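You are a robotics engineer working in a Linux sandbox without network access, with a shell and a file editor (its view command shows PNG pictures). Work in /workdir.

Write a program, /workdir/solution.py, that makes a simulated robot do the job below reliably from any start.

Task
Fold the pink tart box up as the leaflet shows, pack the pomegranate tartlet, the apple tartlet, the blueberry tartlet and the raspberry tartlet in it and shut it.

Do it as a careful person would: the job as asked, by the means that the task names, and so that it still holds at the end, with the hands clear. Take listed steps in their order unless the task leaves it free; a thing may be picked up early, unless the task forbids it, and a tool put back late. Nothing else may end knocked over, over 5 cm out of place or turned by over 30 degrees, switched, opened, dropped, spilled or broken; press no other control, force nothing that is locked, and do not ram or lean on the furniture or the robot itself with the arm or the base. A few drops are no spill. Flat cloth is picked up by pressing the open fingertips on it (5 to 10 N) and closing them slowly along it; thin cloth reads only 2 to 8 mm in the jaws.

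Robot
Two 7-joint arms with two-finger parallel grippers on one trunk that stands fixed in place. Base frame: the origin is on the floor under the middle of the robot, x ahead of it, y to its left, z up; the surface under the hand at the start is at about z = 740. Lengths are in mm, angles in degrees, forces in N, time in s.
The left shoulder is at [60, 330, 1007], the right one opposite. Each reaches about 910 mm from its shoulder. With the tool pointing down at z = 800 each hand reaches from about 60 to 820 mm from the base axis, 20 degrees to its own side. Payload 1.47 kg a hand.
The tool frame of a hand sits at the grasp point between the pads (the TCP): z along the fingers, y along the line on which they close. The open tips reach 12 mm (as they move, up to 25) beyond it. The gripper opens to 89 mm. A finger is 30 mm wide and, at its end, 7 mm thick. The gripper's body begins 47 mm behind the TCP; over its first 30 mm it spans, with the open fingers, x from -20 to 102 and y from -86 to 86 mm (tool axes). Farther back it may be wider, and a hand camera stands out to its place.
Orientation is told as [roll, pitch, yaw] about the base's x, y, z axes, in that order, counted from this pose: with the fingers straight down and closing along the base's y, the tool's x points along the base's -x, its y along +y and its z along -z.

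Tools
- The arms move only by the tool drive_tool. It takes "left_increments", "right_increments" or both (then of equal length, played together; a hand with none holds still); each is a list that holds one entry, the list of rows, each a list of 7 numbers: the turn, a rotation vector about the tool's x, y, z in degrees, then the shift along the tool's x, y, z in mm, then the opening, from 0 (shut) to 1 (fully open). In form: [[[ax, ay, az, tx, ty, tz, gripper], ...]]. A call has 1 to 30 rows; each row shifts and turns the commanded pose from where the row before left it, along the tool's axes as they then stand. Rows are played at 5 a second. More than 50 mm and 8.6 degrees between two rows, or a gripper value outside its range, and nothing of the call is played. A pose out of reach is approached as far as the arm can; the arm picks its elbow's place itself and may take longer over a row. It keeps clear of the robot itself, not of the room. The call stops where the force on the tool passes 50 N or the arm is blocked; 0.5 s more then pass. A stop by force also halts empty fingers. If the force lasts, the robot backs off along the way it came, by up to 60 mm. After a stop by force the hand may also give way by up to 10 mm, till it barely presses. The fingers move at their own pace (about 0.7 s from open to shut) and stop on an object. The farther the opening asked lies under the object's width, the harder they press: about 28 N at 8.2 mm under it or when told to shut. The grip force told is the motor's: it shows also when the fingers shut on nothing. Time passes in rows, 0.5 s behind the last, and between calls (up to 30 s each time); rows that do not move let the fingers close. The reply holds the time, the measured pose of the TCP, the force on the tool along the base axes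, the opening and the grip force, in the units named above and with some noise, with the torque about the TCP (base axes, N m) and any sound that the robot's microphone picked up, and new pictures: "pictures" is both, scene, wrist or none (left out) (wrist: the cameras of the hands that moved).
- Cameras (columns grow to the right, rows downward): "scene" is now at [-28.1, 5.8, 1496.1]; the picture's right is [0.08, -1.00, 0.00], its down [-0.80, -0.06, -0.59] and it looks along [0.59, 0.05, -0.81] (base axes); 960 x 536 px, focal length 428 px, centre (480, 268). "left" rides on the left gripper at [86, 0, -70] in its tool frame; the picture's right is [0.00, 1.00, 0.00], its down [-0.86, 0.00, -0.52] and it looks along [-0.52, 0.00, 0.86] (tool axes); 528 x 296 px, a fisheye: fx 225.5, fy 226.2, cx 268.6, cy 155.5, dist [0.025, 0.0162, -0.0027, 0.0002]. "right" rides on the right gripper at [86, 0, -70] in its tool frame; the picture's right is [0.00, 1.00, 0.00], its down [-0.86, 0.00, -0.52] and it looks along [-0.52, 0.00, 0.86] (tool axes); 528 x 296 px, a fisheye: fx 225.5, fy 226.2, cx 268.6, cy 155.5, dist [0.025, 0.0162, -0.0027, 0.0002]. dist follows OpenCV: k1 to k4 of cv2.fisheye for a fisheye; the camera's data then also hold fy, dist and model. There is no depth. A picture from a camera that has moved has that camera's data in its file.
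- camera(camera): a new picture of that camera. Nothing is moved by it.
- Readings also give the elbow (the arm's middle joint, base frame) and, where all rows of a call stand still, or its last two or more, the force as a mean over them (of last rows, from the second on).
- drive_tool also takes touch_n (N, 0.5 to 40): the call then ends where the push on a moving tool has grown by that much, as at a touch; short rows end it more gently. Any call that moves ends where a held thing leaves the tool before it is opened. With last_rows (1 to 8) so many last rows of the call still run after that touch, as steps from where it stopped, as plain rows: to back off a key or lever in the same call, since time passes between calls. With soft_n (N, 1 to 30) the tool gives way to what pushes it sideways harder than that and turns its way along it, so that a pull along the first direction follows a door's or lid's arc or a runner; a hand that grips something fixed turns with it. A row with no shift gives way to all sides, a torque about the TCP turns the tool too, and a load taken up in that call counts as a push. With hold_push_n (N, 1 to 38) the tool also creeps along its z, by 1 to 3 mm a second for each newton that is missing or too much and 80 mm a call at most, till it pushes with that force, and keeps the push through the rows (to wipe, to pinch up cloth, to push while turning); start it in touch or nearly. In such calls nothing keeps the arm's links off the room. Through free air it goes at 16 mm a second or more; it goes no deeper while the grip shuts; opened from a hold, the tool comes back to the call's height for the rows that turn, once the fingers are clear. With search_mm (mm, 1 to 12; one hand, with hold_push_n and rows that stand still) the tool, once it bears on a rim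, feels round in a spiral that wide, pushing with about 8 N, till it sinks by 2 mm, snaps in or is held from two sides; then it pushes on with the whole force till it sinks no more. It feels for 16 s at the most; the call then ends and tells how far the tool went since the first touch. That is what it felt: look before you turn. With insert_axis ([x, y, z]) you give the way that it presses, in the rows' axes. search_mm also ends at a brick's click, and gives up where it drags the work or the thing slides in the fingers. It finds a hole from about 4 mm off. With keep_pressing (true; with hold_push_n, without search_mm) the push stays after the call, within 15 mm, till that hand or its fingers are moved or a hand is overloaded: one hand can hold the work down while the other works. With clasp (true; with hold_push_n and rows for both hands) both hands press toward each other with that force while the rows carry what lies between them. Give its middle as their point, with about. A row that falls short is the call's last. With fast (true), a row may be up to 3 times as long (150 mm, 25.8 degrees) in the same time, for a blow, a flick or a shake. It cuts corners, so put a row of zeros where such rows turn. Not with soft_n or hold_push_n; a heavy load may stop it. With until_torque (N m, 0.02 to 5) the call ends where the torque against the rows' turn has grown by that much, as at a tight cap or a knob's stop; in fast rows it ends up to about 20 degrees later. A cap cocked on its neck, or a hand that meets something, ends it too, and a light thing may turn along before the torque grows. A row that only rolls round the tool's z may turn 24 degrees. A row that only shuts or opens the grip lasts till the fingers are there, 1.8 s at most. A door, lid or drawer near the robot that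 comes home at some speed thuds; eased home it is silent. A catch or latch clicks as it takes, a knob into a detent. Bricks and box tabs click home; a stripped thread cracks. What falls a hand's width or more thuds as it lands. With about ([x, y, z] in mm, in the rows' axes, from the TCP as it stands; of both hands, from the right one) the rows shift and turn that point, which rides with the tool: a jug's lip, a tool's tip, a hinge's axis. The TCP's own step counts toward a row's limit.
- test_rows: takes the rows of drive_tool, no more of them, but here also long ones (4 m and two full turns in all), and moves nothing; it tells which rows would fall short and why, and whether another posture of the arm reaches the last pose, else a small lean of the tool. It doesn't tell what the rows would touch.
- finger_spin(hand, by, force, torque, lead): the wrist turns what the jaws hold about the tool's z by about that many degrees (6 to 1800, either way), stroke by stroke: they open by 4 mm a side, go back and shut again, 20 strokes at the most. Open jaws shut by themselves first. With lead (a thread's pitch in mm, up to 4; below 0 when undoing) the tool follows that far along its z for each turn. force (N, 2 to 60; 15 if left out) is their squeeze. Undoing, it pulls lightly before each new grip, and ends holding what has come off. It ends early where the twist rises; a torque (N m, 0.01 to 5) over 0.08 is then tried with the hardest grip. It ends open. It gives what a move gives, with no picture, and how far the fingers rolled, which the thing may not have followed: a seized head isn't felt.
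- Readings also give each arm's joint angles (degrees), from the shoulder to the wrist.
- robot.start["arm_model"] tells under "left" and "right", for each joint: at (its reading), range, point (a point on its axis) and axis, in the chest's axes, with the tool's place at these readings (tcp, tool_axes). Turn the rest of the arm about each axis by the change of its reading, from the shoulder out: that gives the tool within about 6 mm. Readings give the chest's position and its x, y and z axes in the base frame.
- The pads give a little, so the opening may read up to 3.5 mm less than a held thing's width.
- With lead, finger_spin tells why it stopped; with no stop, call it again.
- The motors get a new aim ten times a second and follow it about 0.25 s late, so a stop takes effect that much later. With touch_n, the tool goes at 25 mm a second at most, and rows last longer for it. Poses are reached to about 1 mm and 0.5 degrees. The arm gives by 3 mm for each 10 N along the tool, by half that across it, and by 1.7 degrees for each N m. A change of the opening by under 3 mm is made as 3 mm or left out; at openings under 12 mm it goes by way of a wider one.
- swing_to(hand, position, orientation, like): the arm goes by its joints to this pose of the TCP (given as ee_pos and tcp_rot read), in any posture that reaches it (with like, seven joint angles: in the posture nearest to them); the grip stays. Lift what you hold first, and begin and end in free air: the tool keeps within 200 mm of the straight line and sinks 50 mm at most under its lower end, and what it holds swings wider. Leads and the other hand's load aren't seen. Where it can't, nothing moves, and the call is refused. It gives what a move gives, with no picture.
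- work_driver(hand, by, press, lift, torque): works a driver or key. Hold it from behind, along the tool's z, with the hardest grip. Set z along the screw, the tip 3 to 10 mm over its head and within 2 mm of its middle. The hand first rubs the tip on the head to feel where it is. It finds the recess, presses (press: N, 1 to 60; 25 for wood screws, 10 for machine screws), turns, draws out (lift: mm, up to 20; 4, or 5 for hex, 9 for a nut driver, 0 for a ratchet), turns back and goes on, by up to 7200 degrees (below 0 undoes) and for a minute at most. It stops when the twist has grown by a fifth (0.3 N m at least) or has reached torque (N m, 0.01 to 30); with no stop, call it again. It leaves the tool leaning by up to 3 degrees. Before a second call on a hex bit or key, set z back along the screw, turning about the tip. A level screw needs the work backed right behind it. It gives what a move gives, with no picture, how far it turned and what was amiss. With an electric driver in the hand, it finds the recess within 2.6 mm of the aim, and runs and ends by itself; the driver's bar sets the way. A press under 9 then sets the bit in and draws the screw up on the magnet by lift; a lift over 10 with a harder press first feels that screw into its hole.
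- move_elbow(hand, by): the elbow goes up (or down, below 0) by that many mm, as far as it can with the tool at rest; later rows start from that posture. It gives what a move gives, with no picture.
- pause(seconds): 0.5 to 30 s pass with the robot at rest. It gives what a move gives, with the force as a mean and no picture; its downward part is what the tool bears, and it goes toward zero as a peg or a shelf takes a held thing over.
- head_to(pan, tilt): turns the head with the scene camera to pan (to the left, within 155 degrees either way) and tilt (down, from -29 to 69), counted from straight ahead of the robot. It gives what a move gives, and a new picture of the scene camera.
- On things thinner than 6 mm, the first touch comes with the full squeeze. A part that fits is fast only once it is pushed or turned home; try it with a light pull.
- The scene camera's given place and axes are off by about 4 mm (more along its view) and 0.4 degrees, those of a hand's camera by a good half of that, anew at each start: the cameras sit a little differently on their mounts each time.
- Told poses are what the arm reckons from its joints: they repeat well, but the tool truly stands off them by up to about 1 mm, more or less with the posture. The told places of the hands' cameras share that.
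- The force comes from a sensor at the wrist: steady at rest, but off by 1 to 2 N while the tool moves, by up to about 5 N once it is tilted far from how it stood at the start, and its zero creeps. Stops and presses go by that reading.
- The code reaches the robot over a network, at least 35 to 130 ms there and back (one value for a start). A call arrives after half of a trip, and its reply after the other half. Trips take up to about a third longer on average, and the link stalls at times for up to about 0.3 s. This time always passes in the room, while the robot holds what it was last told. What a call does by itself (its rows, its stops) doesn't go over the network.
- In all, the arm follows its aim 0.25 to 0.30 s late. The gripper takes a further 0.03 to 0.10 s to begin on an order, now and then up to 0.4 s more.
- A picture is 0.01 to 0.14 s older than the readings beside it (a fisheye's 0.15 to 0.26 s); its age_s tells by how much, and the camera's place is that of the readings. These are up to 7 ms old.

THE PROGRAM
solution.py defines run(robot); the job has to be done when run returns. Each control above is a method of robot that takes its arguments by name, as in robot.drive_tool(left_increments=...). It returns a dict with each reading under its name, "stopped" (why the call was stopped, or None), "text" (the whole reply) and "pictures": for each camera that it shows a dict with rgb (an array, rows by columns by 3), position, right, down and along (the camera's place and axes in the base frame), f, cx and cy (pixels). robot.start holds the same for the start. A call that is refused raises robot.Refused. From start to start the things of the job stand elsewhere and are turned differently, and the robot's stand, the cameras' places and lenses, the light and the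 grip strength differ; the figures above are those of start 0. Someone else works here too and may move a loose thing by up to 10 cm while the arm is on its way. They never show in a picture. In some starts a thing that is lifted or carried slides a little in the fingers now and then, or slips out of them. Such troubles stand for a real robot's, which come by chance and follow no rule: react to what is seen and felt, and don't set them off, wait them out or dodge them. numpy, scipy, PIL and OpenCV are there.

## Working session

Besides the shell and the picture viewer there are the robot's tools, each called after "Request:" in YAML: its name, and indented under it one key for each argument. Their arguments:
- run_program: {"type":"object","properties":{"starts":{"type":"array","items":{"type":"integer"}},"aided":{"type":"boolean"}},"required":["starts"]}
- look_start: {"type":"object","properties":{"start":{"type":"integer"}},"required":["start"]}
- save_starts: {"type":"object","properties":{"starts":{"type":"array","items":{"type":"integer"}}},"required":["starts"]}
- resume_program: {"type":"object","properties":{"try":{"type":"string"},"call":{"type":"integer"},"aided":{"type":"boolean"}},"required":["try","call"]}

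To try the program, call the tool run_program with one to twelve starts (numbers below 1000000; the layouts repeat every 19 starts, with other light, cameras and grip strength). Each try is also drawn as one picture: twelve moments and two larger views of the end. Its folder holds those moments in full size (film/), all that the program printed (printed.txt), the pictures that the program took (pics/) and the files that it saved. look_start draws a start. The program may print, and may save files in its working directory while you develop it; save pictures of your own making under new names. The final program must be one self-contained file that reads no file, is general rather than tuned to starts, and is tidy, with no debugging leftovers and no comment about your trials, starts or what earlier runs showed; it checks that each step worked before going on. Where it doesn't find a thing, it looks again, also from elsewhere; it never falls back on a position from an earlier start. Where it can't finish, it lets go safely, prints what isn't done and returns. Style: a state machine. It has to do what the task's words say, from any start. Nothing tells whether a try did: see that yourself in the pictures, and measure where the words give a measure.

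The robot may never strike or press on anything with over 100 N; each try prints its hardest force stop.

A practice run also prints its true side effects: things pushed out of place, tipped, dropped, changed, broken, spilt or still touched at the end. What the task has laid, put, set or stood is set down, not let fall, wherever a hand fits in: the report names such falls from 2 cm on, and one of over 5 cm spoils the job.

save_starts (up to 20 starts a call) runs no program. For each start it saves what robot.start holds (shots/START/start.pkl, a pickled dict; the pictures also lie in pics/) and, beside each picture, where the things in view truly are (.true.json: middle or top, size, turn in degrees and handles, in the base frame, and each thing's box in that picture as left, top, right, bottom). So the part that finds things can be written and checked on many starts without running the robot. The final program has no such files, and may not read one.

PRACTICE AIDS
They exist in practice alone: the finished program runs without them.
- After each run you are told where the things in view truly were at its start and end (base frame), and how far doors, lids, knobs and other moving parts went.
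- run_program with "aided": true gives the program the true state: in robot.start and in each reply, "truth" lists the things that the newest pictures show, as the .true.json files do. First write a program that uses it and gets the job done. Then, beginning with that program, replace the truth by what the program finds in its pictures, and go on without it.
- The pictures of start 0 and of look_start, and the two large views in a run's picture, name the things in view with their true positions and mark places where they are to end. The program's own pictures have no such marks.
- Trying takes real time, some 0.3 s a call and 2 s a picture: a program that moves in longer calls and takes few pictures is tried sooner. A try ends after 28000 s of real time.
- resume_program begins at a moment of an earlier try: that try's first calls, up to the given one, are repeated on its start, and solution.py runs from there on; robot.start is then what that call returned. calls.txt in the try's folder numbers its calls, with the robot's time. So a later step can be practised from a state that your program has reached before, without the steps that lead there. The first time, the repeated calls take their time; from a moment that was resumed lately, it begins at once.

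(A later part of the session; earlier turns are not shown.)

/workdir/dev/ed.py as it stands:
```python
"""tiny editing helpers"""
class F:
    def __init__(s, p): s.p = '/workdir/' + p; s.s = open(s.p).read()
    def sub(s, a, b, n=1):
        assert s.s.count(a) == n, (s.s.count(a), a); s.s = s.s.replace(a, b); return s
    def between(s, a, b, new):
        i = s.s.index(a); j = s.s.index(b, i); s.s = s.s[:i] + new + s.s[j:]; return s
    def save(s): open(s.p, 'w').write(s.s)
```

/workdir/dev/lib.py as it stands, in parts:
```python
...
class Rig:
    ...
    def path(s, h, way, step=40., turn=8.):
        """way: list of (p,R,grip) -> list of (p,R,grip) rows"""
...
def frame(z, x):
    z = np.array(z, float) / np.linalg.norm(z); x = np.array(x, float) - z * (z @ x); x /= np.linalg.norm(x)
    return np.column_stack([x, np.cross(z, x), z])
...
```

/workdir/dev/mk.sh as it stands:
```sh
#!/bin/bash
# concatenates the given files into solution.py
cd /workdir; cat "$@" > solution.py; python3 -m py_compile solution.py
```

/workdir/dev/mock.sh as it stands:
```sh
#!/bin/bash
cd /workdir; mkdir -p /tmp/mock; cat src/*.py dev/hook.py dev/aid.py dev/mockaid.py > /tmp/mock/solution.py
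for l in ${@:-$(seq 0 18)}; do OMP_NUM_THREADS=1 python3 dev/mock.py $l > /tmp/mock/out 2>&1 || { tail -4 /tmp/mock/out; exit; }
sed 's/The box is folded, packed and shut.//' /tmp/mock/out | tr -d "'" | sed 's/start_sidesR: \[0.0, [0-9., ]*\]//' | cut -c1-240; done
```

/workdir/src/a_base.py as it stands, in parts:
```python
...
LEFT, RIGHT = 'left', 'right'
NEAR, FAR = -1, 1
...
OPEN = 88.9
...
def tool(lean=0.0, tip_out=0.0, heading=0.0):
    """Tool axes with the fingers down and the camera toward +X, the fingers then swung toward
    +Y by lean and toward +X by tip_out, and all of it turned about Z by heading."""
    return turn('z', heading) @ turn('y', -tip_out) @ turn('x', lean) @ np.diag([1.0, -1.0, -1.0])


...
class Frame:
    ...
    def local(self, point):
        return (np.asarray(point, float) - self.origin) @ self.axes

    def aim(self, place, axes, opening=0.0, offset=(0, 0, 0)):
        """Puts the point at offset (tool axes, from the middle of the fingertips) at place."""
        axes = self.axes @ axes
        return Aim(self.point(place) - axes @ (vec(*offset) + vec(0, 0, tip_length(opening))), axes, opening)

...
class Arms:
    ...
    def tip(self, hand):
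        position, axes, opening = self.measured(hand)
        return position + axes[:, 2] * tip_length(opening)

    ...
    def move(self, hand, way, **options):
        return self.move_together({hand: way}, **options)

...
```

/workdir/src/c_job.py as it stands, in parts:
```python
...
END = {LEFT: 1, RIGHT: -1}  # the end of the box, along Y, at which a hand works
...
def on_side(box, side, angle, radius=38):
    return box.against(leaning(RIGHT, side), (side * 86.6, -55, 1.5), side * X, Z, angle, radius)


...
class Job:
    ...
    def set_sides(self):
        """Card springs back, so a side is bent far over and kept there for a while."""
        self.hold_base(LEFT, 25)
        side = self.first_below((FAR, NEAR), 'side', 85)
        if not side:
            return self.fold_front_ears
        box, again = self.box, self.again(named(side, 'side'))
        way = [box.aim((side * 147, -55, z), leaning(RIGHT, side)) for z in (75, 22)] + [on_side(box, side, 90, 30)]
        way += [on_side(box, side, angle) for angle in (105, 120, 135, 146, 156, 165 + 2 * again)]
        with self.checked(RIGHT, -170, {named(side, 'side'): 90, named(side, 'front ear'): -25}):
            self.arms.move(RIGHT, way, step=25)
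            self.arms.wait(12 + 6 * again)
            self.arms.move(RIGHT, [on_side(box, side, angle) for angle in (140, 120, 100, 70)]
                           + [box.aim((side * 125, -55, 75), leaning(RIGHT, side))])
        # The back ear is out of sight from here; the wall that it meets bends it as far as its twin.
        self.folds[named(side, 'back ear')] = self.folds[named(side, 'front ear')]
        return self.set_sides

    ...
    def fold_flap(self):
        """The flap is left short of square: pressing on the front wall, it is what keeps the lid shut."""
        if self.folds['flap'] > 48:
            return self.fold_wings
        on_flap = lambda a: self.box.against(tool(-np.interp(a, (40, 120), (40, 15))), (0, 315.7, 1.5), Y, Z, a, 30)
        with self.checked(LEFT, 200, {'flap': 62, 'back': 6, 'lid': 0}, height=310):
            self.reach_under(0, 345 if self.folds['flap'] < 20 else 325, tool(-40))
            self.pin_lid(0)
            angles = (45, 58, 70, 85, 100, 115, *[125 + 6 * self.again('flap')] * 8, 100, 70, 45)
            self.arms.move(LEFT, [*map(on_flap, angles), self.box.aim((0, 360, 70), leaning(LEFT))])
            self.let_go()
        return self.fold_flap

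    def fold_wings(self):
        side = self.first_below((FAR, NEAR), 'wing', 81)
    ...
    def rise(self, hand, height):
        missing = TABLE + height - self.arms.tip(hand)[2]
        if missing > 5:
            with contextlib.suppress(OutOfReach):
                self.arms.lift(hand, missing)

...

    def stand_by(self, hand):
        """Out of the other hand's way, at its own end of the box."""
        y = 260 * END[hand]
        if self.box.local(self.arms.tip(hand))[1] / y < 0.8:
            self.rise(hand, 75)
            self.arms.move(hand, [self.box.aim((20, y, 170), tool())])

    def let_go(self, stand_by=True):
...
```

```bash
cd /workdir && python3 - <<'E'
import sys; sys.path.insert(0,'dev')
from ed import F
f=F('src/c_job.py')
f.sub('''    def stand_by(self, hand):
        """Out of the other hand's way, at its own end of the box."""
        y = 260 * END[hand]
        if self.box.local(self.arms.tip(hand))[1] / y < 0.8:
            self.rise(hand, 75)
            self.arms.move(hand, [self.box.aim((20, y, 170), tool())])
''','''    def stand_by(self, hand, box=None):
        """Out of the other hand's way, at its own end of the box."""
        box, y = box or self.box, 260 * END[hand]
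        if box.local(self.arms.tip(hand))[1] / y < 0.8:
            self.rise(hand, 75)
            self.arms.move(hand, [box.aim((20, y, 170), tool())])
''')
f.sub('''        self.let_go()
        self.stand_by(RIGHT)
        arms.move(LEFT, [box.aim((0, 50, 75), tool(), OPEN)] * 3)
''','''        self.let_go()
        self.stand_by(RIGHT, min(box, goal, key=lambda frame: frame.origin[1]))
        arms.move(LEFT, [box.aim((0, 50, 75), tool(), OPEN)] * 3)
''')
f.sub('''        way += [on_side(box, side, angle) for angle in (105, 120, 135, 146, 156, 165 + 2 * again)]
''','''        way += [on_side(box, side, angle) for angle in (105, 120, 135, 146, 154, 162 + 3 * side + 2 * again)]
''')
f.save()
E
grep -n "stand_by" src/c_job.py; cat dev/mock.py | head -120; nproc
```

```text
152:        self.stand_by(RIGHT)
329:        self.let_go(stand_by=False)
419:        self.stand_by(RIGHT, min(box, goal, key=lambda frame: frame.origin[1]))
453:            self.stand_by(OTHER[hand])
497:        self.let_go(stand_by=False)
632:    def stand_by(self, hand, box=None):
639:    def let_go(self, stand_by=True):
647:        if stand_by:
648:            self.stand_by(hand)
"""Kinematic stand-in for the robot: catches Python errors and checks reach. usage: mock.py layout"""
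import sys, os, pickle, json, runpy, numpy as np
sys.path.insert(0, '/workdir/dev'); import lib
from scipy.spatial.transform import Rotation as Rot
class Robot:
    class Refused(Exception): pass
    def __init__(s, layout):
        s.start = pickle.load(open(f'/workdir/shots/{layout}/start.pkl', 'rb')); T = {}
        for c in ('scene', 'left', 'right'):
            for t in json.load(open(f'/workdir/shots/{layout}/pics/000_{c}.true.json'))['things']: T[t['name']] = t
        s.start['truth'] = list(T.values()); s.t = 0.; s.n = 0
        s.K = {h: lib.Kin(s.start, h) for h in ('left', 'right')}
        s.q = {h: np.array(s.start[h + '_joint angles']) for h in s.K}; s.o = {h: 88.9 for h in s.K}
        s.P = {h: (np.array(s.start[h + '_ee_pos']), lib.rpy(*s.start[h + '_tcp_rot'])) for h in s.K}; s.tag = ''; s.ext = {}; s.ik = True
    def reply(s):
        r = {k: v for k, v in s.start.items() if k not in ('pictures', 'truth', 'arm_model')}; r.update(clock=s.t, text='heard: click', pictures={}, stopped=None); s.n += 1
        for h in s.K: r.update({h + '_ee_pos': s.P[h][0].tolist(), h + '_tcp_rot': lib.to_rpy(s.P[h][1]).tolist(), h + '_opening': s.o[h], h + '_joint angles': s.q[h].tolist(), h + '_finger_force': 3.})
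        return r
    def solve(s, h, seed=None):
        A, B = ([s.P[g][0] - np.linspace(0, 247, 12)[:, None] * s.P[g][1][:, 2] for g in ('left', 'right')])
        rad = np.interp(np.linspace(0, 247, 12), (0, 40, 70, 247), (15, 50, 60, 55))
        gap = (np.linalg.norm(A[:, None] - B[None], axis=2) - rad[:, None] - rad[None]).min()
        s.gap = getattr(s, 'gap', {}); s.gap[s.tag] = min(s.gap.get(s.tag, 999), gap)
        if not s.ik: return
        s.q[h], e = s.K[h].ik(*s.P[h], s.q[h] if seed is None else seed, n=20 if seed is None else 80)
        q = s.q[h]; w = s.K[h].fk(q)[2][5]; d = np.linalg.norm(w - s.K[h].pt[1])
        x = s.ext.setdefault((s.tag, h), [0, 0, 0, 0]); x[:] = max(x[0], e), max(x[1], d), max(x[2], q[3]), max(x[3], abs(q[6]))
    def drive_tool(s, left_increments=None, right_increments=None, pictures=None, **kw):
        n = set()
        for h, rows in (('left', left_increments), ('right', right_increments)):
            if rows is None: continue
            json.dumps(rows); json.dumps(kw); n.add(len(rows[0])); assert 1 <= len(rows[0]) <= 30
            for k, r in enumerate(rows[0]):
                assert np.linalg.norm(r[:3]) <= 8.6 and np.linalg.norm(r[3:6]) <= 50 and 0 <= r[6] <= 1, r
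                p, R = s.P[h]; s.P[h] = p + R @ np.array(r[3:6]), R @ Rot.from_rotvec(np.radians(r[:3])).as_matrix(); s.o[h] = r[6] * 88.9
                if np.abs(r[:6]).max() > 1e-6 and (k % 2 or k == len(rows[0]) - 1): s.solve(h)
        assert len(n) == 1; s.t += .2 * n.pop() + .6
        return s.reply()
    def swing_to(s, hand, position, orientation, like):
        json.dumps([position, orientation, like]); s.P[hand] = np.array(position), lib.rpy(*orientation); s.solve(hand, like); s.t += 4; return s.reply()
    def move_elbow(s, hand, by): json.dumps(by); return s.reply()
    def pause(s, seconds): assert .5 <= seconds <= 30; s.t += seconds; return s.reply()
    def head_to(s, pan, tilt): json.dumps([pan, tilt]); return dict(s.reply(), pictures={'scene': s.start['pictures']['scene']})
    def camera(s, camera):
        c = dict(s.start['pictures'][camera])
        if camera != 'scene':
            p, R = s.P[camera]; A = R @ lib.CAM_AXES; c.update(position=p + R @ lib.CAM_POS, right=A[:, 0], down=A[:, 1], along=A[:, 2])
        return dict(pictures={camera: c}, text='', stopped=None, truth=s.start['truth'])
if __name__ == '__main__':
    d = '/tmp/mock/' + sys.argv[1]; os.makedirs(d, exist_ok=True); os.chdir(d); open('log.txt', 'w')
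    r = Robot(int(sys.argv[1])); runpy.run_path('/tmp/mock/solution.py')['run'](r); print(sys.argv[1], 'ok', round(r.t), r.n, {k[0] + k[1][0].upper(): np.round(v, 2).tolist() for k, v in r.ext.items() if v[0] > .01 or v[1] > 725 or v[2] > 174 or v[3] > 150}, {k[:9]: round(v) for k, v in r.gap.items() if v < 75}, open('log.txt').read().splitlines()[-2])
2
```

```bash
cd /workdir && python3 - <<'E'
import sys; sys.path.insert(0,'dev')
from ed import F
f=F('src/c_job.py')
f.sub('''        way += [on_side(box, side, angle) for angle in (105, 120, 135, 146, 154, 162 + 3 * side + 2 * again)]
''','''        farthest = (165 if side == FAR else 159) + 2 * again
        way += [on_side(box, side, angle) for angle in (105, 120, 135, 146, 155, farthest)]
''')
f.save()
E
timeout 550 dev/mock.sh 9 12 10 13 0 5
```

```text
L10 R10 R10 R10 9 ok 567 259 {} {set_sides: 15, fold_fron: 18, fold_back: 38, square_si: 49, bend_fron: 13, roll_fron: 24, lock_fron: 57, fold_flap: 59, fold_wing: 21, shut_lid: 61} 
R10 R10 R10 R10 12 ok 562 258 {} {set_sides: 15, fold_fron: 22, fold_back: 38, square_si: 49, bend_fron: 13, roll_fron: 24, lock_fron: 57, fold_flap: 59, fold_wing: 21, shut_lid: 61} 
L10 L10 L16 R14 10 ok 559 271 {} {set_sides: 15, fold_fron: 18, fold_back: 38, square_si: 49, bend_fron: 13, roll_fron: 24, lock_fron: 57, fold_flap: 59, fold_wing: 21, shut_lid: 61} 
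L10 R10 R10 R10 13 ok 565 259 {} {set_sides: 15, fold_fron: 18, fold_back: 38, square_si: 49, bend_fron: 13, roll_fron: 24, lock_fron: 57, fold_flap: 59, fold_wing: 21, shut_lid: 61} 
L10 L10 R10 R10 0 ok 562 269 {} {set_sides: 15, fold_fron: 18, fold_back: 38, square_si: 49, bend_fron: 13, roll_fron: 24, lock_fron: 57, fold_flap: 59, fold_wing: 21, shut_lid: 61} 
R10 R10 R10 R10 5 ok 561 258 {} {set_sides: 15, fold_fron: 22, fold_back: 41, square_si: 49, bend_fron: 13, roll_fron: 24, lock_fron: 57, fold_flap: 59, fold_wing: 21, shut_lid: 61} 
```

```bash
cd /workdir && timeout 570 dev/mock.sh 1 2 3 4 6 7 8 11 14 15 16 17 18 | cut -c1-200; dev/mk.sh src/*.py && cp solution.py final_v3.py && awk 'length>120' solution.py | wc -l; wc -l solution.py
```

```text
L10 L10 R10 R10 1 ok 561 256 {} {set_sides: 15, fold_fron: 18, fold_back: 38, square_si: 49, bend_fron: 13, roll_fron: 24, lock_fron: 57, fold_flap: 59, fold_wing: 21, shut_lid: 61} 
L10 R10 R10 R10 2 ok 566 259 {} {set_sides: 15, fold_fron: 18, fold_back: 38, square_si: 49, bend_fron: 13, roll_fron: 24, lock_fron: 57, fold_flap: 59, fold_wing: 21, shut_lid: 61} 
R10 R10 R10 R10 3 ok 562 258 {} {set_sides: 15, fold_fron: 18, fold_back: 38, square_si: 49, bend_fron: 13, roll_fron: 24, lock_fron: 57, fold_flap: 59, fold_wing: 21, shut_lid: 61} 
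R10 L10 L10 L10 4 ok 568 259 {} {set_sides: 15, fold_fron: 18, fold_back: 38, square_si: 49, bend_fron: 13, roll_fron: 24, lock_fron: 57, fold_flap: 59, fold_wing: 21, shut_lid: 61} 
R10 R10 R10 R10 6 ok 562 258 {} {set_sides: 15, fold_fron: 18, fold_back: 38, square_si: 49, bend_fron: 13, roll_fron: 24, lock_fron: 57, fold_flap: 59, fold_wing: 21, shut_lid: 61} 
R10 R10 R10 R10 7 ok 561 264 {} {set_sides: 15, fold_fron: 22, fold_back: 41, square_si: 49, bend_fron: 13, roll_fron: 24, lock_fron: 57, fold_flap: 59, fold_wing: 21, shut_lid: 61} 
L10 L10 R10 R10 8 ok 571 259 {} {set_sides: 15, fold_fron: 18, fold_back: 38, square_si: 49, bend_fron: 13, roll_fron: 24, lock_fron: 57, fold_flap: 59, fold_wing: 21, shut_lid: 61} 
L10 L10 L10 R10 11 ok 560 261 {} {set_sides: 15, fold_fron: 18, fold_back: 38, square_si: 49, bend_fron: 13, roll_fron: 24, lock_fron: 57, fold_flap: 59, fold_wing: 21, shut_lid: 61} 
R10 R10 R10 R10 14 ok 561 272 {} {set_sides: 15, fold_fron: 18, fold_back: 38, square_si: 49, bend_fron: 13, roll_fron: 24, lock_fron: 57, fold_flap: 59, fold_wing: 21, shut_lid: 61} 
L10 L10 R10 R10 15 ok 558 274 {} {set_sides: 15, fold_fron: 22, fold_back: 41, square_si: 49, bend_fron: 13, roll_fron: 24, lock_fron: 57, fold_flap: 59, fold_wing: 21, shut_lid: 61} 
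L10 R10 R10 R10 16 ok 564 259 {} {set_sides: 15, fold_fron: 18, fold_back: 38, square_si: 49, bend_fron: 13, roll_fron: 24, lock_fron: 57, fold_flap: 59, fold_wing: 21, shut_lid: 61} 
R10 R10 R10 R10 17 ok 561 274 {} {set_sides: 15, fold_fron: 18, fold_back: 38, square_si: 49, bend_fron: 13, roll_fron: 24, lock_fron: 57, fold_flap: 59, fold_wing: 21, shut_lid: 61} 
L10 R10 R10 R10 18 ok 577 273 {} {set_sides: 15, fold_fron: 22, fold_back: 38, square_si: 49, bend_fron: 13, roll_fron: 24, lock_fron: 57, fold_flap: 59, fold_wing: 21, shut_lid: 61} 
0
1354 solution.py
```

Request:
run_program:
  starts: [229,231,233,235,236,237,238,239,240,241,242,244]

```text
start 229: the program ran to its end; ended at 640 s after 327 calls; force stops 0; side effects: none; picture: runs/054_start229/film.png
truly, at the start (base frame, mm): pink tart box middle [458.0, -23.0, 741.0], turned -7.0 degrees; pomegranate tartlet middle [687.0, 161.0, 761.0], turned -92.0 degrees; pink tart box inside top [458.0, -21.0, 743.0], turned -7.0 degrees; apple tartlet middle [683.0, 69.0, 761.0], turned -52.0 degrees; blueberry tartlet middle [680.0, -23.0, 761.0], turned -12.0 degrees; raspberry tartlet middle [676.0, -115.0, 761.0], turned 28.0 degrees; pink tart box right front ear middle [556.0, -152.0, 741.0], turned to -0.0 degrees (shut 90.0, open 0.0); pink tart box inner wall middle [438.0, -196.0, 741.0], turned to 0.0 degrees (shut 90.0, open 0.0); pink tart box wall top middle [441.0, -168.0, 741.0], turned to -0.0 degrees (shut 90.0, open 0.0); pink tart box front wall middle [444.0, -139.0, 741.0], turned to -0.0 degrees (shut 90.0, open 0.0); pink tart box right side middle [569.0, -36.0, 741.0], turned to 0.0 degrees (shut 90.0, open 0.0); pink tart box left lid wing middle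 [384.0, 220.0, 741.0], turned to 0.0 degrees (shut 90.0, open 0.0); pink tart box lid middle [485.0, 205.0, 741.0], turned to 0.0 degrees (shut 90.0, open 0.0); pink tart box left back ear middle [360.0, 106.0, 741.0], turned to 0.0 degrees (shut 90.0, open 0.0); pink tart box back wall middle [472.0, 94.0, 741.0], turned to -0.0 degrees (shut 90.0, open 0.0); leaflet middle [850.0, -34.0, 873.0], turned -92.0 degrees
truly, at the end (base frame, mm): pink tart box middle [439.0, -148.0, 741.0], turned 0.0 degrees; pomegranate tartlet middle [407.0, -116.0, 756.0], turned -123.0 degrees; pink tart box inside top [439.0, -146.0, 743.0], turned 0.0 degrees; apple tartlet middle [407.0, -181.0, 756.0], turned 12.0 degrees; blueberry tartlet middle [479.0, -185.0, 756.0], turned -78.0 degrees; raspberry tartlet middle [477.0, -110.0, 756.0], turned 56.0 degrees; lolly stick middle [570.0, 410.0, 795.0], turned -90.0 degrees; lolly stick middle [570.0, 455.0, 795.0], turned -90.0 degrees; lolly stick middle [620.0, 410.0, 795.0], turned -90.0 degrees; lolly stick middle [620.0, 455.0, 795.0], turned -90.0 degrees; stand post middle [570.0, 500.0, 793.0], turned -90.0 degrees; yellow mould lid middle [488.0, 422.0, 750.0], turned -90.0 degrees; red mould lid middle [410.0, 422.0, 750.0], turned -90.0 degrees; blue mould lid middle [488.0, 500.0, 750.0], turned -90.0 degrees; stand post middle [620.0, 500.0, 793.0], turned -90.0 degrees; green mould lid middle [410.0, 500.0, 750.0], turned -90.0 degrees
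truly, parts that move: pink tart box right front ear turns from 90 (shut) to 0 (open) degrees: -0 at the start, -60.8 to 154.6 on the way, 89.6 at the end; pink tart box inner wall turns from 90 (shut) to 0 (open) degrees: 0 at the start, 0 to 114.7 on the way, 87.2 at the end; pink tart box wall top turns from 90 (shut) to 0 (open) degrees: -0 at the start, -0 to 98.2 on the way, 92 at the end; pink tart box front wall turns from 90 (shut) to 0 (open) degrees: -0 at the start, -0 to 90.5 on the way, 89.4 at the end; pink tart box right side turns from 90 (shut) to 0 (open) degrees: 0 at the start, 0 to 155.4 on the way, 89.9 at the end; pink tart box left lid wing turns from 90 (shut) to 0 (open) degrees: 0 at the start, 0 to 134.7 on the way, 91.5 at the end; pink tart box lid turns from 90 (shut) to 0 (open) degrees: 0 at the start, -2.9 to 92.3 on the way, 92.3 at the end; pink tart box left back ear turns from 90 (shut) to 0 (open) degrees: 0 at the start, -41.3 to 128.8 on the way, 90 at the end
The box is folded, packed and shut.

start 231: the program ran to its end; ended at 656 s after 326 calls; force stops 0; side effects: none; picture: runs/054_start231/film.png
truly, at the start (base frame, mm): pink tart box middle [475.0, -59.0, 741.0], turned 24.0 degrees; pomegranate tartlet middle [678.0, 7.0, 761.0], turned -85.0 degrees; pink tart box inside top [474.0, -57.0, 743.0], turned 24.0 degrees; apple tartlet middle [685.0, -84.0, 761.0], turned -45.0 degrees; blueberry tartlet middle [693.0, -176.0, 761.0], turned -5.0 degrees; raspberry tartlet middle [700.0, -268.0, 761.0], turned 35.0 degrees; pink tart box right back ear middle [531.0, 93.0, 741.0], turned to 0.0 degrees (shut 90.0, open 0.0); pink tart box back wall middle [428.0, 49.0, 741.0],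 turned to -0.0 degrees (shut 90.0, open 0.0); pink tart box right lid wing middle [475.0, 195.0, 741.0], turned to 0.0 degrees (shut 90.0, open 0.0); pink tart box right side middle [578.0, -14.0, 741.0], turned to -0.0 degrees (shut 90.0, open 0.0); pink tart box lid middle [383.0, 152.0, 741.0], turned to 0.0 degrees (shut 90.0, open 0.0); pink tart box left back ear middle [325.0, 4.0, 741.0], turned to 0.0 degrees (shut 90.0, open 0.0); pink tart box left front ear middle [419.0, -211.0, 741.0], turned to -0.0 degrees (shut 90.0, open 0.0); pink tart box left lid wing middle [288.0, 114.0, 741.0], turned to 0.0 degrees (shut 90.0, open 0.0); pink tart box left side middle [372.0, -103.0, 741.0], turned to -0.0 degrees (shut 90.0, open 0.0); pink tart box wall top middle [533.0, -193.0, 741.0], turned to -0.0 degrees (shut 90.0, open 0.0)
truly, at the end (base frame, mm): pink tart box middle [440.0, -196.0, 741.0], turned 0.0 degrees; pomegranate tartlet middle [407.0, -162.0, 756.0], turned -162.0 degrees; pink tart box inside top [440.0, -194.0, 743.0], turned 0.0 degrees; apple tartlet middle [408.0, -230.0, 756.0], turned -20.0 degrees; blueberry tartlet middle [477.0, -232.0, 756.0], turned -65.0 degrees; raspberry tartlet middle [477.0, -161.0, 756.0], turned 78.0 degrees; lolly stick middle [570.0, 405.0, 795.0], turned -90.0 degrees; lolly stick middle [570.0, 360.0, 795.0], turned -90.0 degrees; stand post middle [570.0, 450.0, 793.0], turned -90.0 degrees; lolly stick middle [620.0, 405.0, 795.0], turned -90.0 degrees; lolly stick middle [620.0, 360.0, 795.0], turned -90.0 degrees; yellow mould lid middle [488.0, 372.0, 750.0], turned -90.0 degrees; blue mould lid middle [488.0, 450.0, 750.0], turned -90.0 degrees; stand post middle [620.0, 450.0, 793.0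], turned -90.0 degrees; red mould lid middle [410.0, 372.0, 750.0], turned -90.0 degrees; green mould lid middle [410.0, 450.0, 750.0], turned -90.0 degrees
truly, parts that move: pink tart box right back ear turns from 90 (shut) to 0 (open) degrees: 0 at the start, -55.1 to 157.5 on the way, 90 at the end; pink tart box back wall turns from 90 (shut) to 0 (open) degrees: -0 at the start, -0 to 90.5 on the way, 90.5 at the end; pink tart box right lid wing turns from 90 (shut) to 0 (open) degrees: 0 at the start, 0 to 143.1 on the way, 92.1 at the end; pink tart box right side turns from 90 (shut) to 0 (open) degrees: -0 at the start, -0 to 153.7 on the way, 89.9 at the end; pink tart box lid turns from 90 (shut) to 0 (open) degrees: 0 at the start, -2.9 to 92.3 on the way, 92.3 at the end; pink tart box left back ear turns from 90 (shut) to 0 (open) degrees: 0 at the start, -41.3 to 128.7 on the way, 90 at the end; pink tart box left front ear turns from 90 (shut) to 0 (open) degrees: -0 at the start, -41.4 to 127.8 on the way, 89.6 at the end; pink tart box left lid wing turns from 90 (shut) to 0 (open) degrees: 0 at the start, 0 to 136.1 on the way, 90.9 at the end
The box is folded, packed and shut.

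start 233: the program ran to its end; ended at 686 s after 344 calls; force stops 0; side effects: none; picture: runs/054_start233/film.png
truly, at the start (base frame, mm): pink tart box middle [338.0, 87.0, 741.0], turned 3.0 degrees; pomegranate tartlet middle [570.0, 182.0, 761.0], turned -90.0 degrees; pink tart box inside top [338.0, 89.0, 743.0], turned 3.0 degrees; apple tartlet middle [570.0, 90.0, 761.0], turned -50.0 degrees; blueberry tartlet middle [569.0, -2.0, 761.0], turned -10.0 degrees; raspberry tartlet middle [568.0, -94.0, 761.0], turned 30.0 degrees; pink tart box inner wall middle [346.0, -87.0, 741.0], turned to 0.0 degrees (shut 90.0, open 0.0); pink tart box right front ear middle [455.0, -25.0, 741.0], turned to -0.0 degrees (shut 90.0, open 0.0); pink tart box wall top middle [345.0, -59.0, 741.0], turned to -0.0 degrees (shut 90.0, open 0.0); pink tart box front wall middle [343.0, -30.0, 741.0], turned to -0.0 degrees (shut 90.0, open 0.0); pink tart box right back ear middle [444.0, 209.0, 741.0], turned to 0.0 degrees (shut 90.0, open 0.0); pink tart box back wall middle [333.0, 205.0, 741.0], turned to -0.0 degrees (shut 90.0, open 0.0); pink tart box right lid wing middle [429.0, 324.0, 741.0], turned to 0.0 degrees (shut 90.0, open 0.0); pink tart box lid middle [327.0, 316.0, 741.0], turned to 0.0 degrees (shut 90.0, open 0.0); tart board middle [569.0, 44.0, 744.0], turned -90.0 degrees; pink tart box right side middle [450.0, 93.0, 741.0], turned to 0.0 degrees (shut 90.0, open 0.0)
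truly, at the end (base frame, mm): pink tart box middle [371.0, -47.0, 741.0], turned 1.0 degrees; pomegranate tartlet middle [340.0, -12.0, 756.0], turned -180.0 degrees; pink tart box inside top [371.0, -45.0, 743.0], turned 1.0 degrees; apple tartlet middle [342.0, -80.0, 756.0], turned -45.0 degrees; blueberry tartlet middle [409.0, -83.0, 756.0], turned -89.0 degrees; raspberry tartlet middle [406.0, -13.0, 756.0], turned 53.0 degrees; lolly stick middle [470.0, 510.0, 795.0], turned -90.0 degrees; lolly stick middle [520.0, 510.0, 795.0], turned -90.0 degrees; lolly stick middle [470.0, 555.0, 795.0], turned -90.0 degrees; lolly stick middle [520.0, 555.0, 795.0], turned -90.0 degrees; stand post middle [470.0, 600.0, 793.0], turned -90.0 degrees; yellow mould lid middle [388.0, 522.0, 750.0], turned -90.0 degrees; stand post middle [520.0, 600.0, 793.0], turned -90.0 degrees; drying block middle [495.0, 555.0, 753.0], turned -90.0 degrees; red mould lid middle [310.0, 522.0, 750.0], turned -90.0 degrees; blue mould lid middle [388.0, 600.0, 750.0], turned -90.0 degrees
truly, parts that move: pink tart box inner wall turns from 90 (shut) to 0 (open) degrees: 0 at the start, 0 to 108.3 on the way, 86 at the end; pink tart box right front ear turns from 90 (shut) to 0 (open) degrees: -0 at the start, -49 to 153.7 on the way, 89.6 at the end; pink tart box wall top turns from 90 (shut) to 0 (open) degrees: -0 at the start, -0 to 97.9 on the way, 93.2 at the end; pink tart box front wall turns from 90 (shut) to 0 (open) degrees: -0 at the start, -0 to 90.6 on the way, 89.5 at the end; pink tart box right back ear turns from 90 (shut) to 0 (open) degrees: 0 at the start, -49 to 158.6 on the way, 90.1 at the end; pink tart box back wall turns from 90 (shut) to 0 (open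) degrees: -0 at the start, -0 to 90.5 on the way, 90.5 at the end; pink tart box right lid wing turns from 90 (shut) to 0 (open) degrees: 0 at the start, 0 to 140.1 on the way, 90 at the end; pink tart box lid turns from 90 (shut) to 0 (open) degrees: 0 at the start, -2 to 92.1 on the way, 92.1 at the end
pack: stopped in row 6 (right hand): the held thing left the tool; the commanded pose is now the measured one
The box is folded, packed and shut.

start 235: the program ran to its end; ended at 638 s after 326 calls; force stops 0; side effects: none; picture: runs/054_start235/film.png
truly, at the start (base frame, mm): pink tart box middle [409.0, -185.0, 741.0], turned -5.0 degrees; pomegranate tartlet middle [598.0, -9.0, 761.0], turned -94.0 degrees; pink tart box inside top [409.0, -183.0, 743.0], turned -5.0 degrees; apple tartlet middle [592.0, -100.0, 761.0], turned -54.0 degrees; blueberry tartlet middle [587.0, -192.0, 761.0], turned -14.0 degrees; raspberry tartlet middle [581.0, -284.0, 761.0], turned 26.0 degrees; pink tart box inner wall middle [393.0, -359.0, 741.0], turned to 0.0 degrees (shut 90.0, open 0.0); pink tart box wall top middle [395.0, -331.0, 741.0], turned to -0.0 degrees (shut 90.0, open 0.0); pink tart box right front ear middle [510.0, -312.0, 741.0], turned to -0.0 degrees (shut 90.0, open 0.0); pink tart box front wall middle [398.0, -302.0, 741.0], turned to -0.0 degrees (shut 90.0, open 0.0); pink tart box lid middle [430.0, 43.0, 741.0], turned to 0.0 degrees (shut 90.0, open 0.0); pink tart box left lid wing middle [329.0, 56.0, 741.0], turned to 0.0 degrees (shut 90.0, open 0.0); pink tart box back wall middle [420.0, -68.0, 741.0], turned to -0.0 degrees (shut 90.0, open 0.0); pink tart box left back ear middle [308.0, -58.0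, 741.0], turned to 0.0 degrees (shut 90.0, open 0.0); pink tart box lid flap middle [440.0, 150.0, 741.0], turned to 0.0 degrees (shut 90.0, open 0.0); pink tart box right lid wing middle [532.0, 37.0, 741.0], turned to 0.0 degrees (shut 90.0, open 0.0)
truly, at the end (base frame, mm): pink tart box middle [389.0, -246.0, 741.0], turned -1.0 degrees; pomegranate tartlet middle [355.0, -212.0, 756.0], turned -169.0 degrees; pink tart box inside top [389.0, -245.0, 743.0], turned -1.0 degrees; apple tartlet middle [354.0, -280.0, 756.0], turned -34.0 degrees; blueberry tartlet middle [424.0, -282.0, 756.0], turned -76.0 degrees; raspberry tartlet middle [424.0, -213.0, 756.0], turned 65.0 degrees; lolly stick middle [470.0, 355.0, 795.0], turned -90.0 degrees; lolly stick middle [520.0, 355.0, 795.0], turned -90.0 degrees; stand post middle [470.0, 400.0, 793.0], turned -90.0 degrees; lolly stick middle [470.0, 310.0, 795.0], turned -90.0 degrees; stand post middle [520.0, 400.0, 793.0], turned -90.0 degrees; lolly stick middle [520.0, 310.0, 795.0], turned -90.0 degrees; drying block middle [495.0, 355.0, 753.0], turned -90.0 degrees; pink tart box wall top middle [388.0, -335.0, 792.0], turned to 94.6 degrees (shut 90.0, open 0.0); blue mould lid middle [388.0, 400.0, 750.0], turned -90.0 degrees; pink tart box right front ear middle [445.0, -335.0, 767.0], turned to 89.6 degrees (shut 90.0, open 0.0)
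truly, parts that move: pink tart box inner wall turns from 90 (shut) to 0 (open) degrees: 0 at the start, 0 to 110.3 on the way, 84.6 at the end; pink tart box wall top turns from 90 (shut) to 0 (open) degrees: -0 at the start, -0 to 98.3 on the way, 94.6 at the end; pink tart box right front ear turns from 90 (shut) to 0 (open) degrees: -0 at the start, -53.3 to 160 on the way, 89.6 at the end; pink tart box front wall turns from 90 (shut) to 0 (open) degrees: -0 at the start, -0 to 90.5 on the way, 89.5 at the end; pink tart box lid turns from 90 (shut) to 0 (open) degrees: 0 at the start, -2.8 to 92.2 on the way, 92.2 at the end; pink tart box left lid wing turns from 90 (shut) to 0 (open) degrees: 0 at the start, 0 to 135.4 on the way, 90.9 at the end; pink tart box back wall turns from 90 (shut) to 0 (open) degrees: -0 at the start, -0 to 90.5 on the way, 90.5 at the end; pink tart box left back ear turns from 90 (shut) to 0 (open) degrees: 0 at the start, -50.4 to 156.4 on the way, 90 at the end
The box is folded, packed and shut.

start 236: the program ran to its end; ended at 690 s after 329 calls; force stops 0; side effects: none; picture: runs/054_start236/film.png
truly, at the start (base frame, mm): pink tart box middle [439.0, -79.0, 741.0], turned 7.0 degrees; pomegranate tartlet middle [702.0, 118.0, 761.0], turned -90.0 degrees; pink tart box inside top [438.0, -77.0, 743.0], turned 7.0 degrees; apple tartlet middle [703.0, 26.0, 761.0], turned -50.0 degrees; blueberry tartlet middle [703.0, -66.0, 761.0], turned -10.0 degrees; raspberry tartlet middle [704.0, -158.0, 761.0], turned 30.0 degrees; pink tart box front wall middle [453.0, -195.0, 741.0], turned to -0.0 degrees (shut 90.0, open 0.0); pink tart box wall top middle [457.0, -224.0, 741.0], turned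 to -0.0 degrees (shut 90.0, open 0.0); pink tart box inner wall middle [461.0, -252.0, 741.0], turned to -0.0 degrees (shut 90.0, open 0.0); pink tart box left front ear middle [342.0, -209.0, 741.0], turned to -0.0 degrees (shut 90.0, open 0.0); pink tart box left side middle [327.0, -93.0, 741.0], turned to 0.0 degrees (shut 90.0, open 0.0); pink tart box right front ear middle [565.0, -181.0, 741.0], turned to -0.0 degrees (shut 90.0, open 0.0); pink tart box lid middle [410.0, 149.0, 741.0], turned to 0.0 degrees (shut 90.0, open 0.0); pink tart box left lid wing middle [308.0, 139.0, 741.0], turned to 0.0 degrees (shut 90.0, open 0.0); pink tart box back wall middle [424.0, 37.0, 741.0], turned to -0.0 degrees (shut 90.0, open 0.0); pink tart box right side middle [550.0, -65.0, 741.0], turned to 0.0 degrees (shut 90.0, open 0.0)
truly, at the end (base frame, mm): pink tart box middle [441.0, -195.0, 741.0], turned 0.0 degrees; pomegranate tartlet middle [409.0, -161.0, 756.0], turned -115.0 degrees; pink tart box inside top [441.0, -193.0, 743.0], turned 0.0 degrees; apple tartlet middle [409.0, -230.0, 756.0], turned 19.0 degrees; raspberry tartlet middle [477.0, -161.0, 756.0], turned 59.0 degrees; lolly stick middle [570.0, 405.0, 795.0], turned -90.0 degrees; lolly stick middle [570.0, 360.0, 795.0], turned -90.0 degrees; stand post middle [570.0, 450.0, 793.0], turned -90.0 degrees; lolly stick middle [620.0, 405.0, 795.0], turned -90.0 degrees; lolly stick middle [620.0, 360.0, 795.0], turned -90.0 degrees; yellow mould lid middle [488.0, 372.0, 750.0], turned -90.0 degrees; blue mould lid middle [488.0, 450.0, 750.0], turned -90.0 degrees; stand post middle [620.0, 450.0, 793.0], turned -90.0 degrees; red mould lid middle [410.0, 372.0, 750.0], turned -90.0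 degrees; green mould lid middle [410.0, 450.0, 750.0], turned -90.0 degrees; pink tart box wall top middle [441.0, -284.0, 792.0], turned to 91.3 degrees (shut 90.0, open 0.0)
truly, parts that move: pink tart box front wall turns from 90 (shut) to 0 (open) degrees: -0 at the start, -0 to 90.5 on the way, 89.4 at the end; pink tart box wall top turns from 90 (shut) to 0 (open) degrees: -0 at the start, -0 to 98 on the way, 91.3 at the end; pink tart box inner wall turns from 90 (shut) to 0 (open) degrees: -0 at the start, -0 to 110.7 on the way, 87.9 at the end; pink tart box left front ear turns from 90 (shut) to 0 (open) degrees: -0 at the start, -54.1 to 126.8 on the way, 89.6 at the end; pink tart box left side turns from 90 (shut) to 0 (open) degrees: 0 at the start, 0 to 153.3 on the way, 89.5 at the end; pink tart box right front ear turns from 90 (shut) to 0 (open) degrees: -0 at the start, -51.6 to 158.4 on the way, 89.6 at the end; pink tart box lid turns from 90 (shut) to 0 (open) degrees: 0 at the start, -2.9 to 92.5 on the way, 92.5 at the end; pink tart box left lid wing turns from 90 (shut) to 0 (open) degrees: 0 at the start, 0 to 134.3 on the way, 89.9 at the end
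The box is folded, packed and shut.

start 237: the program ran to its end; ended at 662 s after 334 calls; force stops 0; side effects: none; picture: runs/054_start237/film.png
truly, at the start (base frame, mm): pink tart box middle [436.0, 30.0, 741.0], turned -11.0 degrees; pomegranate tartlet middle [655.0, 122.0, 761.0], turned -93.0 degrees; pink tart box inside top [436.0, 32.0, 743.0], turned -11.0 degrees; apple tartlet middle [650.0, 30.0, 761.0], turned -53.0 degrees; blueberry tartlet middle [646.0, -62.0, 761.0], turned -13.0 degrees; raspberry tartlet middle [641.0, -154.0, 761.0], turned 27.0 degrees; lolly stick middle [570.0, 410.0, 795.0], turned -90.0 degrees; lolly stick middle [520.0, 410.0, 795.0], turned -90.0 degrees; lolly stick middle [570.0, 455.0, 795.0], turned -90.0 degrees; lolly stick middle [520.0, 455.0, 795.0], turned -90.0 degrees; pink tart box inner wall middle [402.0, -141.0, 741.0], turned to 0.0 degrees (shut 90.0, open 0.0); pink tart box wall top middle [408.0, -113.0, 741.0], turned to -0.0 degrees (shut 90.0, open 0.0); pink tart box right lid wing middle [581.0, 239.0, 741.0], turned to 0.0 degrees (shut 90.0, open 0.0); pink tart box lid flap middle [501.0, 361.0, 741.0], turned to 0.0 degrees (shut 90.0, open 0.0); pink tart box front wall middle [414.0, -85.0, 741.0], turned to -0.0 degrees (shut 90.0, open 0.0); stand post middle [570.0, 500.0, 793.0], turned -90.0 degrees
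truly, at the end (base frame, mm): pink tart box middle [430.0, -143.0, 741.0], turned 0.0 degrees; pomegranate tartlet middle [398.0, -108.0, 756.0], turned -119.0 degrees; pink tart box inside top [430.0, -142.0, 743.0], turned 0.0 degrees; apple tartlet middle [395.0, -177.0, 756.0], turned -37.0 degrees; blueberry tartlet middle [466.0, -180.0, 756.0], turned -82.0 degrees; raspberry tartlet middle [465.0, -108.0, 756.0], turned 56.0 degrees; lolly stick middle [520.0, 410.0, 795.0], turned -90.0 degrees; lolly stick middle [520.0, 455.0, 795.0], turned -90.0 degrees; lolly stick middle [570.0, 410.0, 795.0], turned -90.0 degrees; lolly stick middle [570.0, 455.0, 795.0], turned -90.0 degrees; stand post middle [520.0, 500.0, 793.0], turned -90.0 degrees; stand post middle [570.0, 500.0, 793.0], turned -90.0 degrees; yellow mould lid middle [438.0, 422.0, 750.0], turned -90.0 degrees; drying block middle [545.0, 455.0, 753.0], turned -90.0 degrees; blue mould lid middle [438.0, 500.0, 750.0], turned -90.0 degrees; red mould lid middle [360.0, 422.0, 750.0], turned -90.0 degrees
truly, parts that move: pink tart box inner wall turns from 90 (shut) to 0 (open) degrees: 0 at the start, 0 to 110.9 on the way, 85.9 at the end; pink tart box wall top turns from 90 (shut) to 0 (open) degrees: -0 at the start, -0 to 97.8 on the way, 93.3 at the end; pink tart box right lid wing turns from 90 (shut) to 0 (open) degrees: 0 at the start, 0 to 141.4 on the way, 92.2 at the end; pink tart box lid flap turns from 90 (shut) to 0 (open) degrees: 0 at the start, 0 to 98.8 on the way, 87.3 at the end; pink tart box front wall turns from 90 (shut) to 0 (open) degrees: -0 at the start, -0 to 90.5 on the way, 89.5 at the end; pink tart box lid turns from 90 (shut) to 0 (open) degrees: 0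 at the start, -2.6 to 92.3 on the way, 92.3 at the end; pink tart box left back ear turns from 90 (shut) to 0 (open) degrees: 0 at the start, -47.9 to 128.4 on the way, 90 at the end; pink tart box back wall turns from 90 (shut) to 0 (open) degrees: -0 at the start, -0 to 90.5 on the way, 90.5 at the end
pack: stopped in row 6 (right hand): the held thing left the tool; the commanded pose is now the measured one
The box is folded, packed and shut.

start 238: the program ran to its end; ended at 656 s after 324 calls; force stops 0; side effects: none; picture: runs/054_start238/film.png
truly, at the start (base frame, mm): pink tart box middle [529.0, -48.0, 741.0], turned 20.0 degrees; pomegranate tartlet middle [737.0, 210.0, 761.0], turned -86.0 degrees; pink tart box inside top [529.0, -47.0, 743.0], turned 20.0 degrees; apple tartlet middle [744.0, 118.0, 761.0], turned -46.0 degrees; blueberry tartlet middle [750.0, 26.0, 761.0], turned -6.0 degrees; raspberry tartlet middle [756.0, -66.0, 761.0], turned 34.0 degrees; pink tart box left front ear middle [464.0, -197.0, 741.0], turned to -0.0 degrees (shut 90.0, open 0.0); pink tart box left side middle [424.0, -86.0, 741.0], turned to 0.0 degrees (shut 90.0, open 0.0); pink tart box lid flap middle [415.0, 268.0, 741.0], turned to 0.0 degrees (shut 90.0, open 0.0); pink tart box lid middle [451.0, 167.0, 741.0], turned to 0.0 degrees (shut 90.0, open 0.0); pink tart box front wall middle [569.0, -159.0, 741.0], turned to -0.0 degrees (shut 90.0, open 0.0); pink tart box wall top middle [579.0, -186.0, 741.0], turned to -0.0 degrees (shut 90.0, open 0.0); pink tart box right lid wing middle [546.0, 205.0, 741.0], turned to 0.0 degrees (shut 90.0, open 0.0); pink tart box inner wall middle [589.0, -213.0, 741.0],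 turned to -0.0 degrees (shut 90.0, open 0.0); pink tart box left lid wing middle [354.0, 136.0, 741.0], turned to 0.0 degrees (shut 90.0, open 0.0); pink tart box left back ear middle [384.0, 24.0, 741.0], turned to 0.0 degrees (shut 90.0, open 0.0)
truly, at the end (base frame, mm): pink tart box middle [491.0, -99.0, 741.0], turned 0.0 degrees; pomegranate tartlet middle [456.0, -64.0, 756.0], turned -124.0 degrees; pink tart box inside top [491.0, -97.0, 743.0], turned 0.0 degrees; apple tartlet middle [457.0, -134.0, 756.0], turned 11.0 degrees; blueberry tartlet middle [528.0, -134.0, 756.0], turned -27.0 degrees; raspberry tartlet middle [530.0, -64.0, 756.0], turned 56.0 degrees; lolly stick middle [620.0, 460.0, 795.0], turned -90.0 degrees; red mould lid middle [460.0, 472.0, 750.0], turned -90.0 degrees; lolly stick middle [620.0, 505.0, 795.0], turned -90.0 degrees; yellow mould lid middle [538.0, 472.0, 750.0], turned -90.0 degrees; lolly stick middle [670.0, 460.0, 795.0], turned -90.0 degrees; green mould lid middle [460.0, 550.0, 750.0], turned -90.0 degrees; lolly stick middle [670.0, 505.0, 795.0], turned -90.0 degrees; stand post middle [620.0, 550.0, 793.0], turned -90.0 degrees; blue mould lid middle [538.0, 550.0, 750.0], turned -90.0 degrees; drying block middle [645.0, 505.0, 753.0], turned -90.0 degrees
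truly, parts that move: pink tart box left front ear turns from 90 (shut) to 0 (open) degrees: -0 at the start, -51.1 to 128.7 on the way, 89.6 at the end; pink tart box left side turns from 90 (shut) to 0 (open) degrees: 0 at the start, 0 to 152.4 on the way, 89.5 at the end; pink tart box lid flap turns from 90 (shut) to 0 (open) degrees: 0 at the start, 0 to 102.1 on the way, 87.6 at the end; pink tart box lid turns from 90 (shut) to 0 (open) degrees: 0 at the start, -2.8 to 92 on the way, 92 at the end; pink tart box front wall turns from 90 (shut) to 0 (open) degrees: -0 at the start, -0 to 90.5 on the way, 89.4 at the end; pink tart box wall top turns from 90 (shut) to 0 (open) degrees: -0 at the start, -0 to 98.1 on the way, 90.9 at the end; pink tart box right lid wing turns from 90 (shut) to 0 (open) degrees: 0 at the start, 0 to 140.9 on the way, 90.5 at the end; pink tart box inner wall turns from 90 (shut) to 0 (open) degrees: -0 at the start, -0 to 108.8 on the way, 88.3 at the end
The box is folded, packed and shut.

start 239: the program ran to its end; ended at 694 s after 364 calls; force stops 0; side effects: none; picture: runs/054_start239/film.png
truly, at the start (base frame, mm): pink tart box middle [453.0, -51.0, 741.0], turned 30.0 degrees; pomegranate tartlet middle [679.0, 264.0, 761.0], turned -87.0 degrees; pink tart box inside top [453.0, -50.0, 743.0], turned 30.0 degrees; apple tartlet middle [683.0, 172.0, 761.0], turned -47.0 degrees; blueberry tartlet middle [687.0, 80.0, 761.0], turned -7.0 degrees; raspberry tartlet middle [692.0, -12.0, 761.0], turned 33.0 degrees; pink tart box front wall middle [512.0, -153.0, 741.0], turned to -0.0 degrees (shut 90.0, open 0.0); pink tart box wall top middle [526.0, -178.0, 741.0], turned to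 -0.0 degrees (shut 90.0, open 0.0); pink tart box inner wall middle [540.0, -203.0, 741.0], turned to -0.0 degrees (shut 90.0, open 0.0); pink tart box right front ear middle [609.0, -98.0, 741.0], turned to -0.0 degrees (shut 90.0, open 0.0); pink tart box left front ear middle [415.0, -209.0, 741.0], turned to -0.0 degrees (shut 90.0, open 0.0); pink tart box right side middle [551.0, 4.0, 741.0], turned to -0.0 degrees (shut 90.0, open 0.0); pink tart box left side middle [356.0, -107.0, 741.0], turned to 0.0 degrees (shut 90.0, open 0.0); pink tart box back wall middle [395.0, 50.0, 741.0], turned to -0.0 degrees (shut 90.0, open 0.0); pink tart box right lid wing middle [426.0, 201.0, 741.0], turned to 0.0 degrees (shut 90.0, open 0.0); pink tart box right back ear middle [493.0, 106.0, 741.0], turned to 0.0 degrees (shut 90.0, open 0.0)
truly, at the end (base frame, mm): pink tart box middle [443.0, -98.0, 741.0], turned -1.0 degrees; pomegranate tartlet middle [410.0, -62.0, 756.0], turned -127.0 degrees; pink tart box inside top [443.0, -97.0, 743.0], turned -1.0 degrees; apple tartlet middle [411.0, -131.0, 756.0], turned 11.0 degrees; blueberry tartlet middle [480.0, -132.0, 756.0], turned -34.0 degrees; raspberry tartlet middle [482.0, -60.0, 756.0], turned 55.0 degrees; lolly stick middle [570.0, 460.0, 795.0], turned -90.0 degrees; lolly stick middle [570.0, 505.0, 795.0], turned -90.0 degrees; lolly stick middle [620.0, 460.0, 795.0], turned -90.0 degrees; lolly stick middle [620.0, 505.0, 795.0], turned -90.0 degrees; yellow mould lid middle [488.0, 472.0, 750.0], turned -90.0 degrees; red mould lid middle [410.0, 472.0, 750.0], turned -90.0 degrees; stand post middle [570.0, 550.0, 793.0], turned -90.0 degrees; blue mould lid middle [488.0, 550.0, 750.0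], turned -90.0 degrees; stand post middle [620.0, 550.0, 793.0], turned -90.0 degrees; drying block middle [595.0, 505.0, 753.0], turned -90.0 degrees
truly, parts that move: pink tart box front wall turns from 90 (shut) to 0 (open) degrees: -0 at the start, -0 to 90.5 on the way, 89.5 at the end; pink tart box wall top turns from 90 (shut) to 0 (open) degrees: -0 at the start, -0 to 98.1 on the way, 93.9 at the end; pink tart box inner wall turns from 90 (shut) to 0 (open) degrees: -0 at the start, -0 to 110.1 on the way, 85.3 at the end; pink tart box right front ear turns from 90 (shut) to 0 (open) degrees: -0 at the start, -55.5 to 154.5 on the way, 89.6 at the end; pink tart box left front ear turns from 90 (shut) to 0 (open) degrees: -0 at the start, -48.7 to 127.2 on the way, 89.6 at the end; pink tart box right side turns from 90 (shut) to 0 (open) degrees: -0 at the start, -0 to 153.8 on the way, 89.9 at the end; pink tart box left side turns from 90 (shut) to 0 (open) degrees: 0 at the start, 0 to 151.8 on the way, 89.8 at the end; pink tart box back wall turns from 90 (shut) to 0 (open) degrees: -0 at the start, -0 to 90.5 on the way, 90.5 at the end
The box is folded, packed and shut.

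start 240: the program ran to its end; ended at 711 s after 344 calls; force stops 1, the hardest at 50 N; side effects: none; picture: runs/054_start240/film.png
truly, at the start (base frame, mm): pink tart box middle [364.0, -140.0, 741.0], turned 0.0 degrees; pomegranate tartlet middle [599.0, 0.0, 761.0], turned -91.0 degrees; pink tart box inside top [364.0, -138.0, 743.0], turned 0.0 degrees; apple tartlet middle [598.0, -92.0, 761.0], turned -51.0 degrees; blueberry tartlet middle [596.0, -184.0, 761.0], turned -11.0 degrees; raspberry tartlet middle [595.0, -276.0, 761.0], turned 29.0 degrees; pink tart box lid middle [363.0, 89.0, 741.0], turned to 0.0 degrees (shut 90.0, open 0.0); pink tart box right lid wing middle [465.0, 93.0, 741.0], turned to 0.0 degrees (shut 90.0, open 0.0); pink tart box back wall middle [363.0, -23.0, 741.0], turned to -0.0 degrees (shut 90.0, open 0.0); pink tart box left lid wing middle [261.0, 92.0, 741.0], turned to 0.0 degrees (shut 90.0, open 0.0); pink tart box lid flap middle [363.0, 197.0, 741.0], turned to 0.0 degrees (shut 90.0, open 0.0); pink tart box right back ear middle [475.0, -23.0, 741.0], turned to 0.0 degrees (shut 90.0, open 0.0); pink tart box front wall middle [364.0, -257.0, 741.0], turned to -0.0 degrees (shut 90.0, open 0.0); pink tart box wall top middle [364.0, -286.0, 741.0], turned to -0.0 degrees (shut 90.0, open 0.0); pink tart box inner wall middle [364.0, -315.0, 741.0], turned to 0.0 degrees (shut 90.0, open 0.0); lolly stick middle [470.0, 310.0, 795.0], turned -90.0 degrees
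truly, at the end (base frame, mm): pink tart box middle [396.0, -247.0, 741.0], turned 0.0 degrees; pomegranate tartlet middle [362.0, -214.0, 756.0], turned -167.0 degrees; pink tart box inside top [396.0, -245.0, 743.0], turned 0.0 degrees; apple tartlet middle [360.0, -285.0, 756.0], turned -34.0 degrees; blueberry tartlet middle [432.0, -283.0, 756.0], turned -72.0 degrees; raspberry tartlet middle [430.0, -215.0, 756.0], turned 69.0 degrees; lolly stick middle [470.0, 355.0, 795.0], turned -90.0 degrees; lolly stick middle [520.0, 355.0, 795.0], turned -90.0 degrees; stand post middle [470.0, 400.0, 793.0], turned -90.0 degrees; lolly stick middle [470.0, 310.0, 795.0], turned -90.0 degrees; stand post middle [520.0, 400.0, 793.0], turned -90.0 degrees; lolly stick middle [520.0, 310.0, 795.0], turned -90.0 degrees; drying block middle [495.0, 355.0, 753.0], turned -90.0 degrees; pink tart box wall top middle [396.0, -335.0, 792.0], turned to 91.7 degrees (shut 90.0, open 0.0); blue mould lid middle [388.0, 400.0, 750.0], turned -90.0 degrees; pink tart box right front ear middle [454.0, -335.0, 767.0], turned to 89.6 degrees (shut 90.0, open 0.0)
truly, parts that move: pink tart box lid turns from 90 (shut) to 0 (open) degrees: 0 at the start, -2.9 to 92.2 on the way, 92.2 at the end; pink tart box right lid wing turns from 90 (shut) to 0 (open) degrees: 0 at the start, 0 to 143.9 on the way, 91.7 at the end; pink tart box back wall turns from 90 (shut) to 0 (open) degrees: -0 at the start, -0 to 90.5 on the way, 90.5 at the end; pink tart box left lid wing turns from 90 (shut) to 0 (open) degrees: 0 at the start, 0 to 133.5 on the way, 90.6 at the end; pink tart box lid flap turns from 90 (shut) to 0 (open) degrees: 0 at the start, 0 to 100.3 on the way, 87.4 at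 the end; pink tart box right back ear turns from 90 (shut) to 0 (open) degrees: 0 at the start, -41.6 to 160.8 on the way, 90 at the end; pink tart box front wall turns from 90 (shut) to 0 (open) degrees: -0 at the start, -0 to 90.5 on the way, 89.4 at the end; pink tart box wall top turns from 90 (shut) to 0 (open) degrees: -0 at the start, -0 to 98 on the way, 91.7 at the end
set_sides: stopped in row 18 (left hand): the force on the tool passed its limit at 50 N (the readings are from after the stop); the commanded pose is now the measured one
The box is folded, packed and shut.

start 241: the program ran to its end; ended at 696 s after 346 calls; force stops 0; side effects: none; picture: runs/054_start241/film.png
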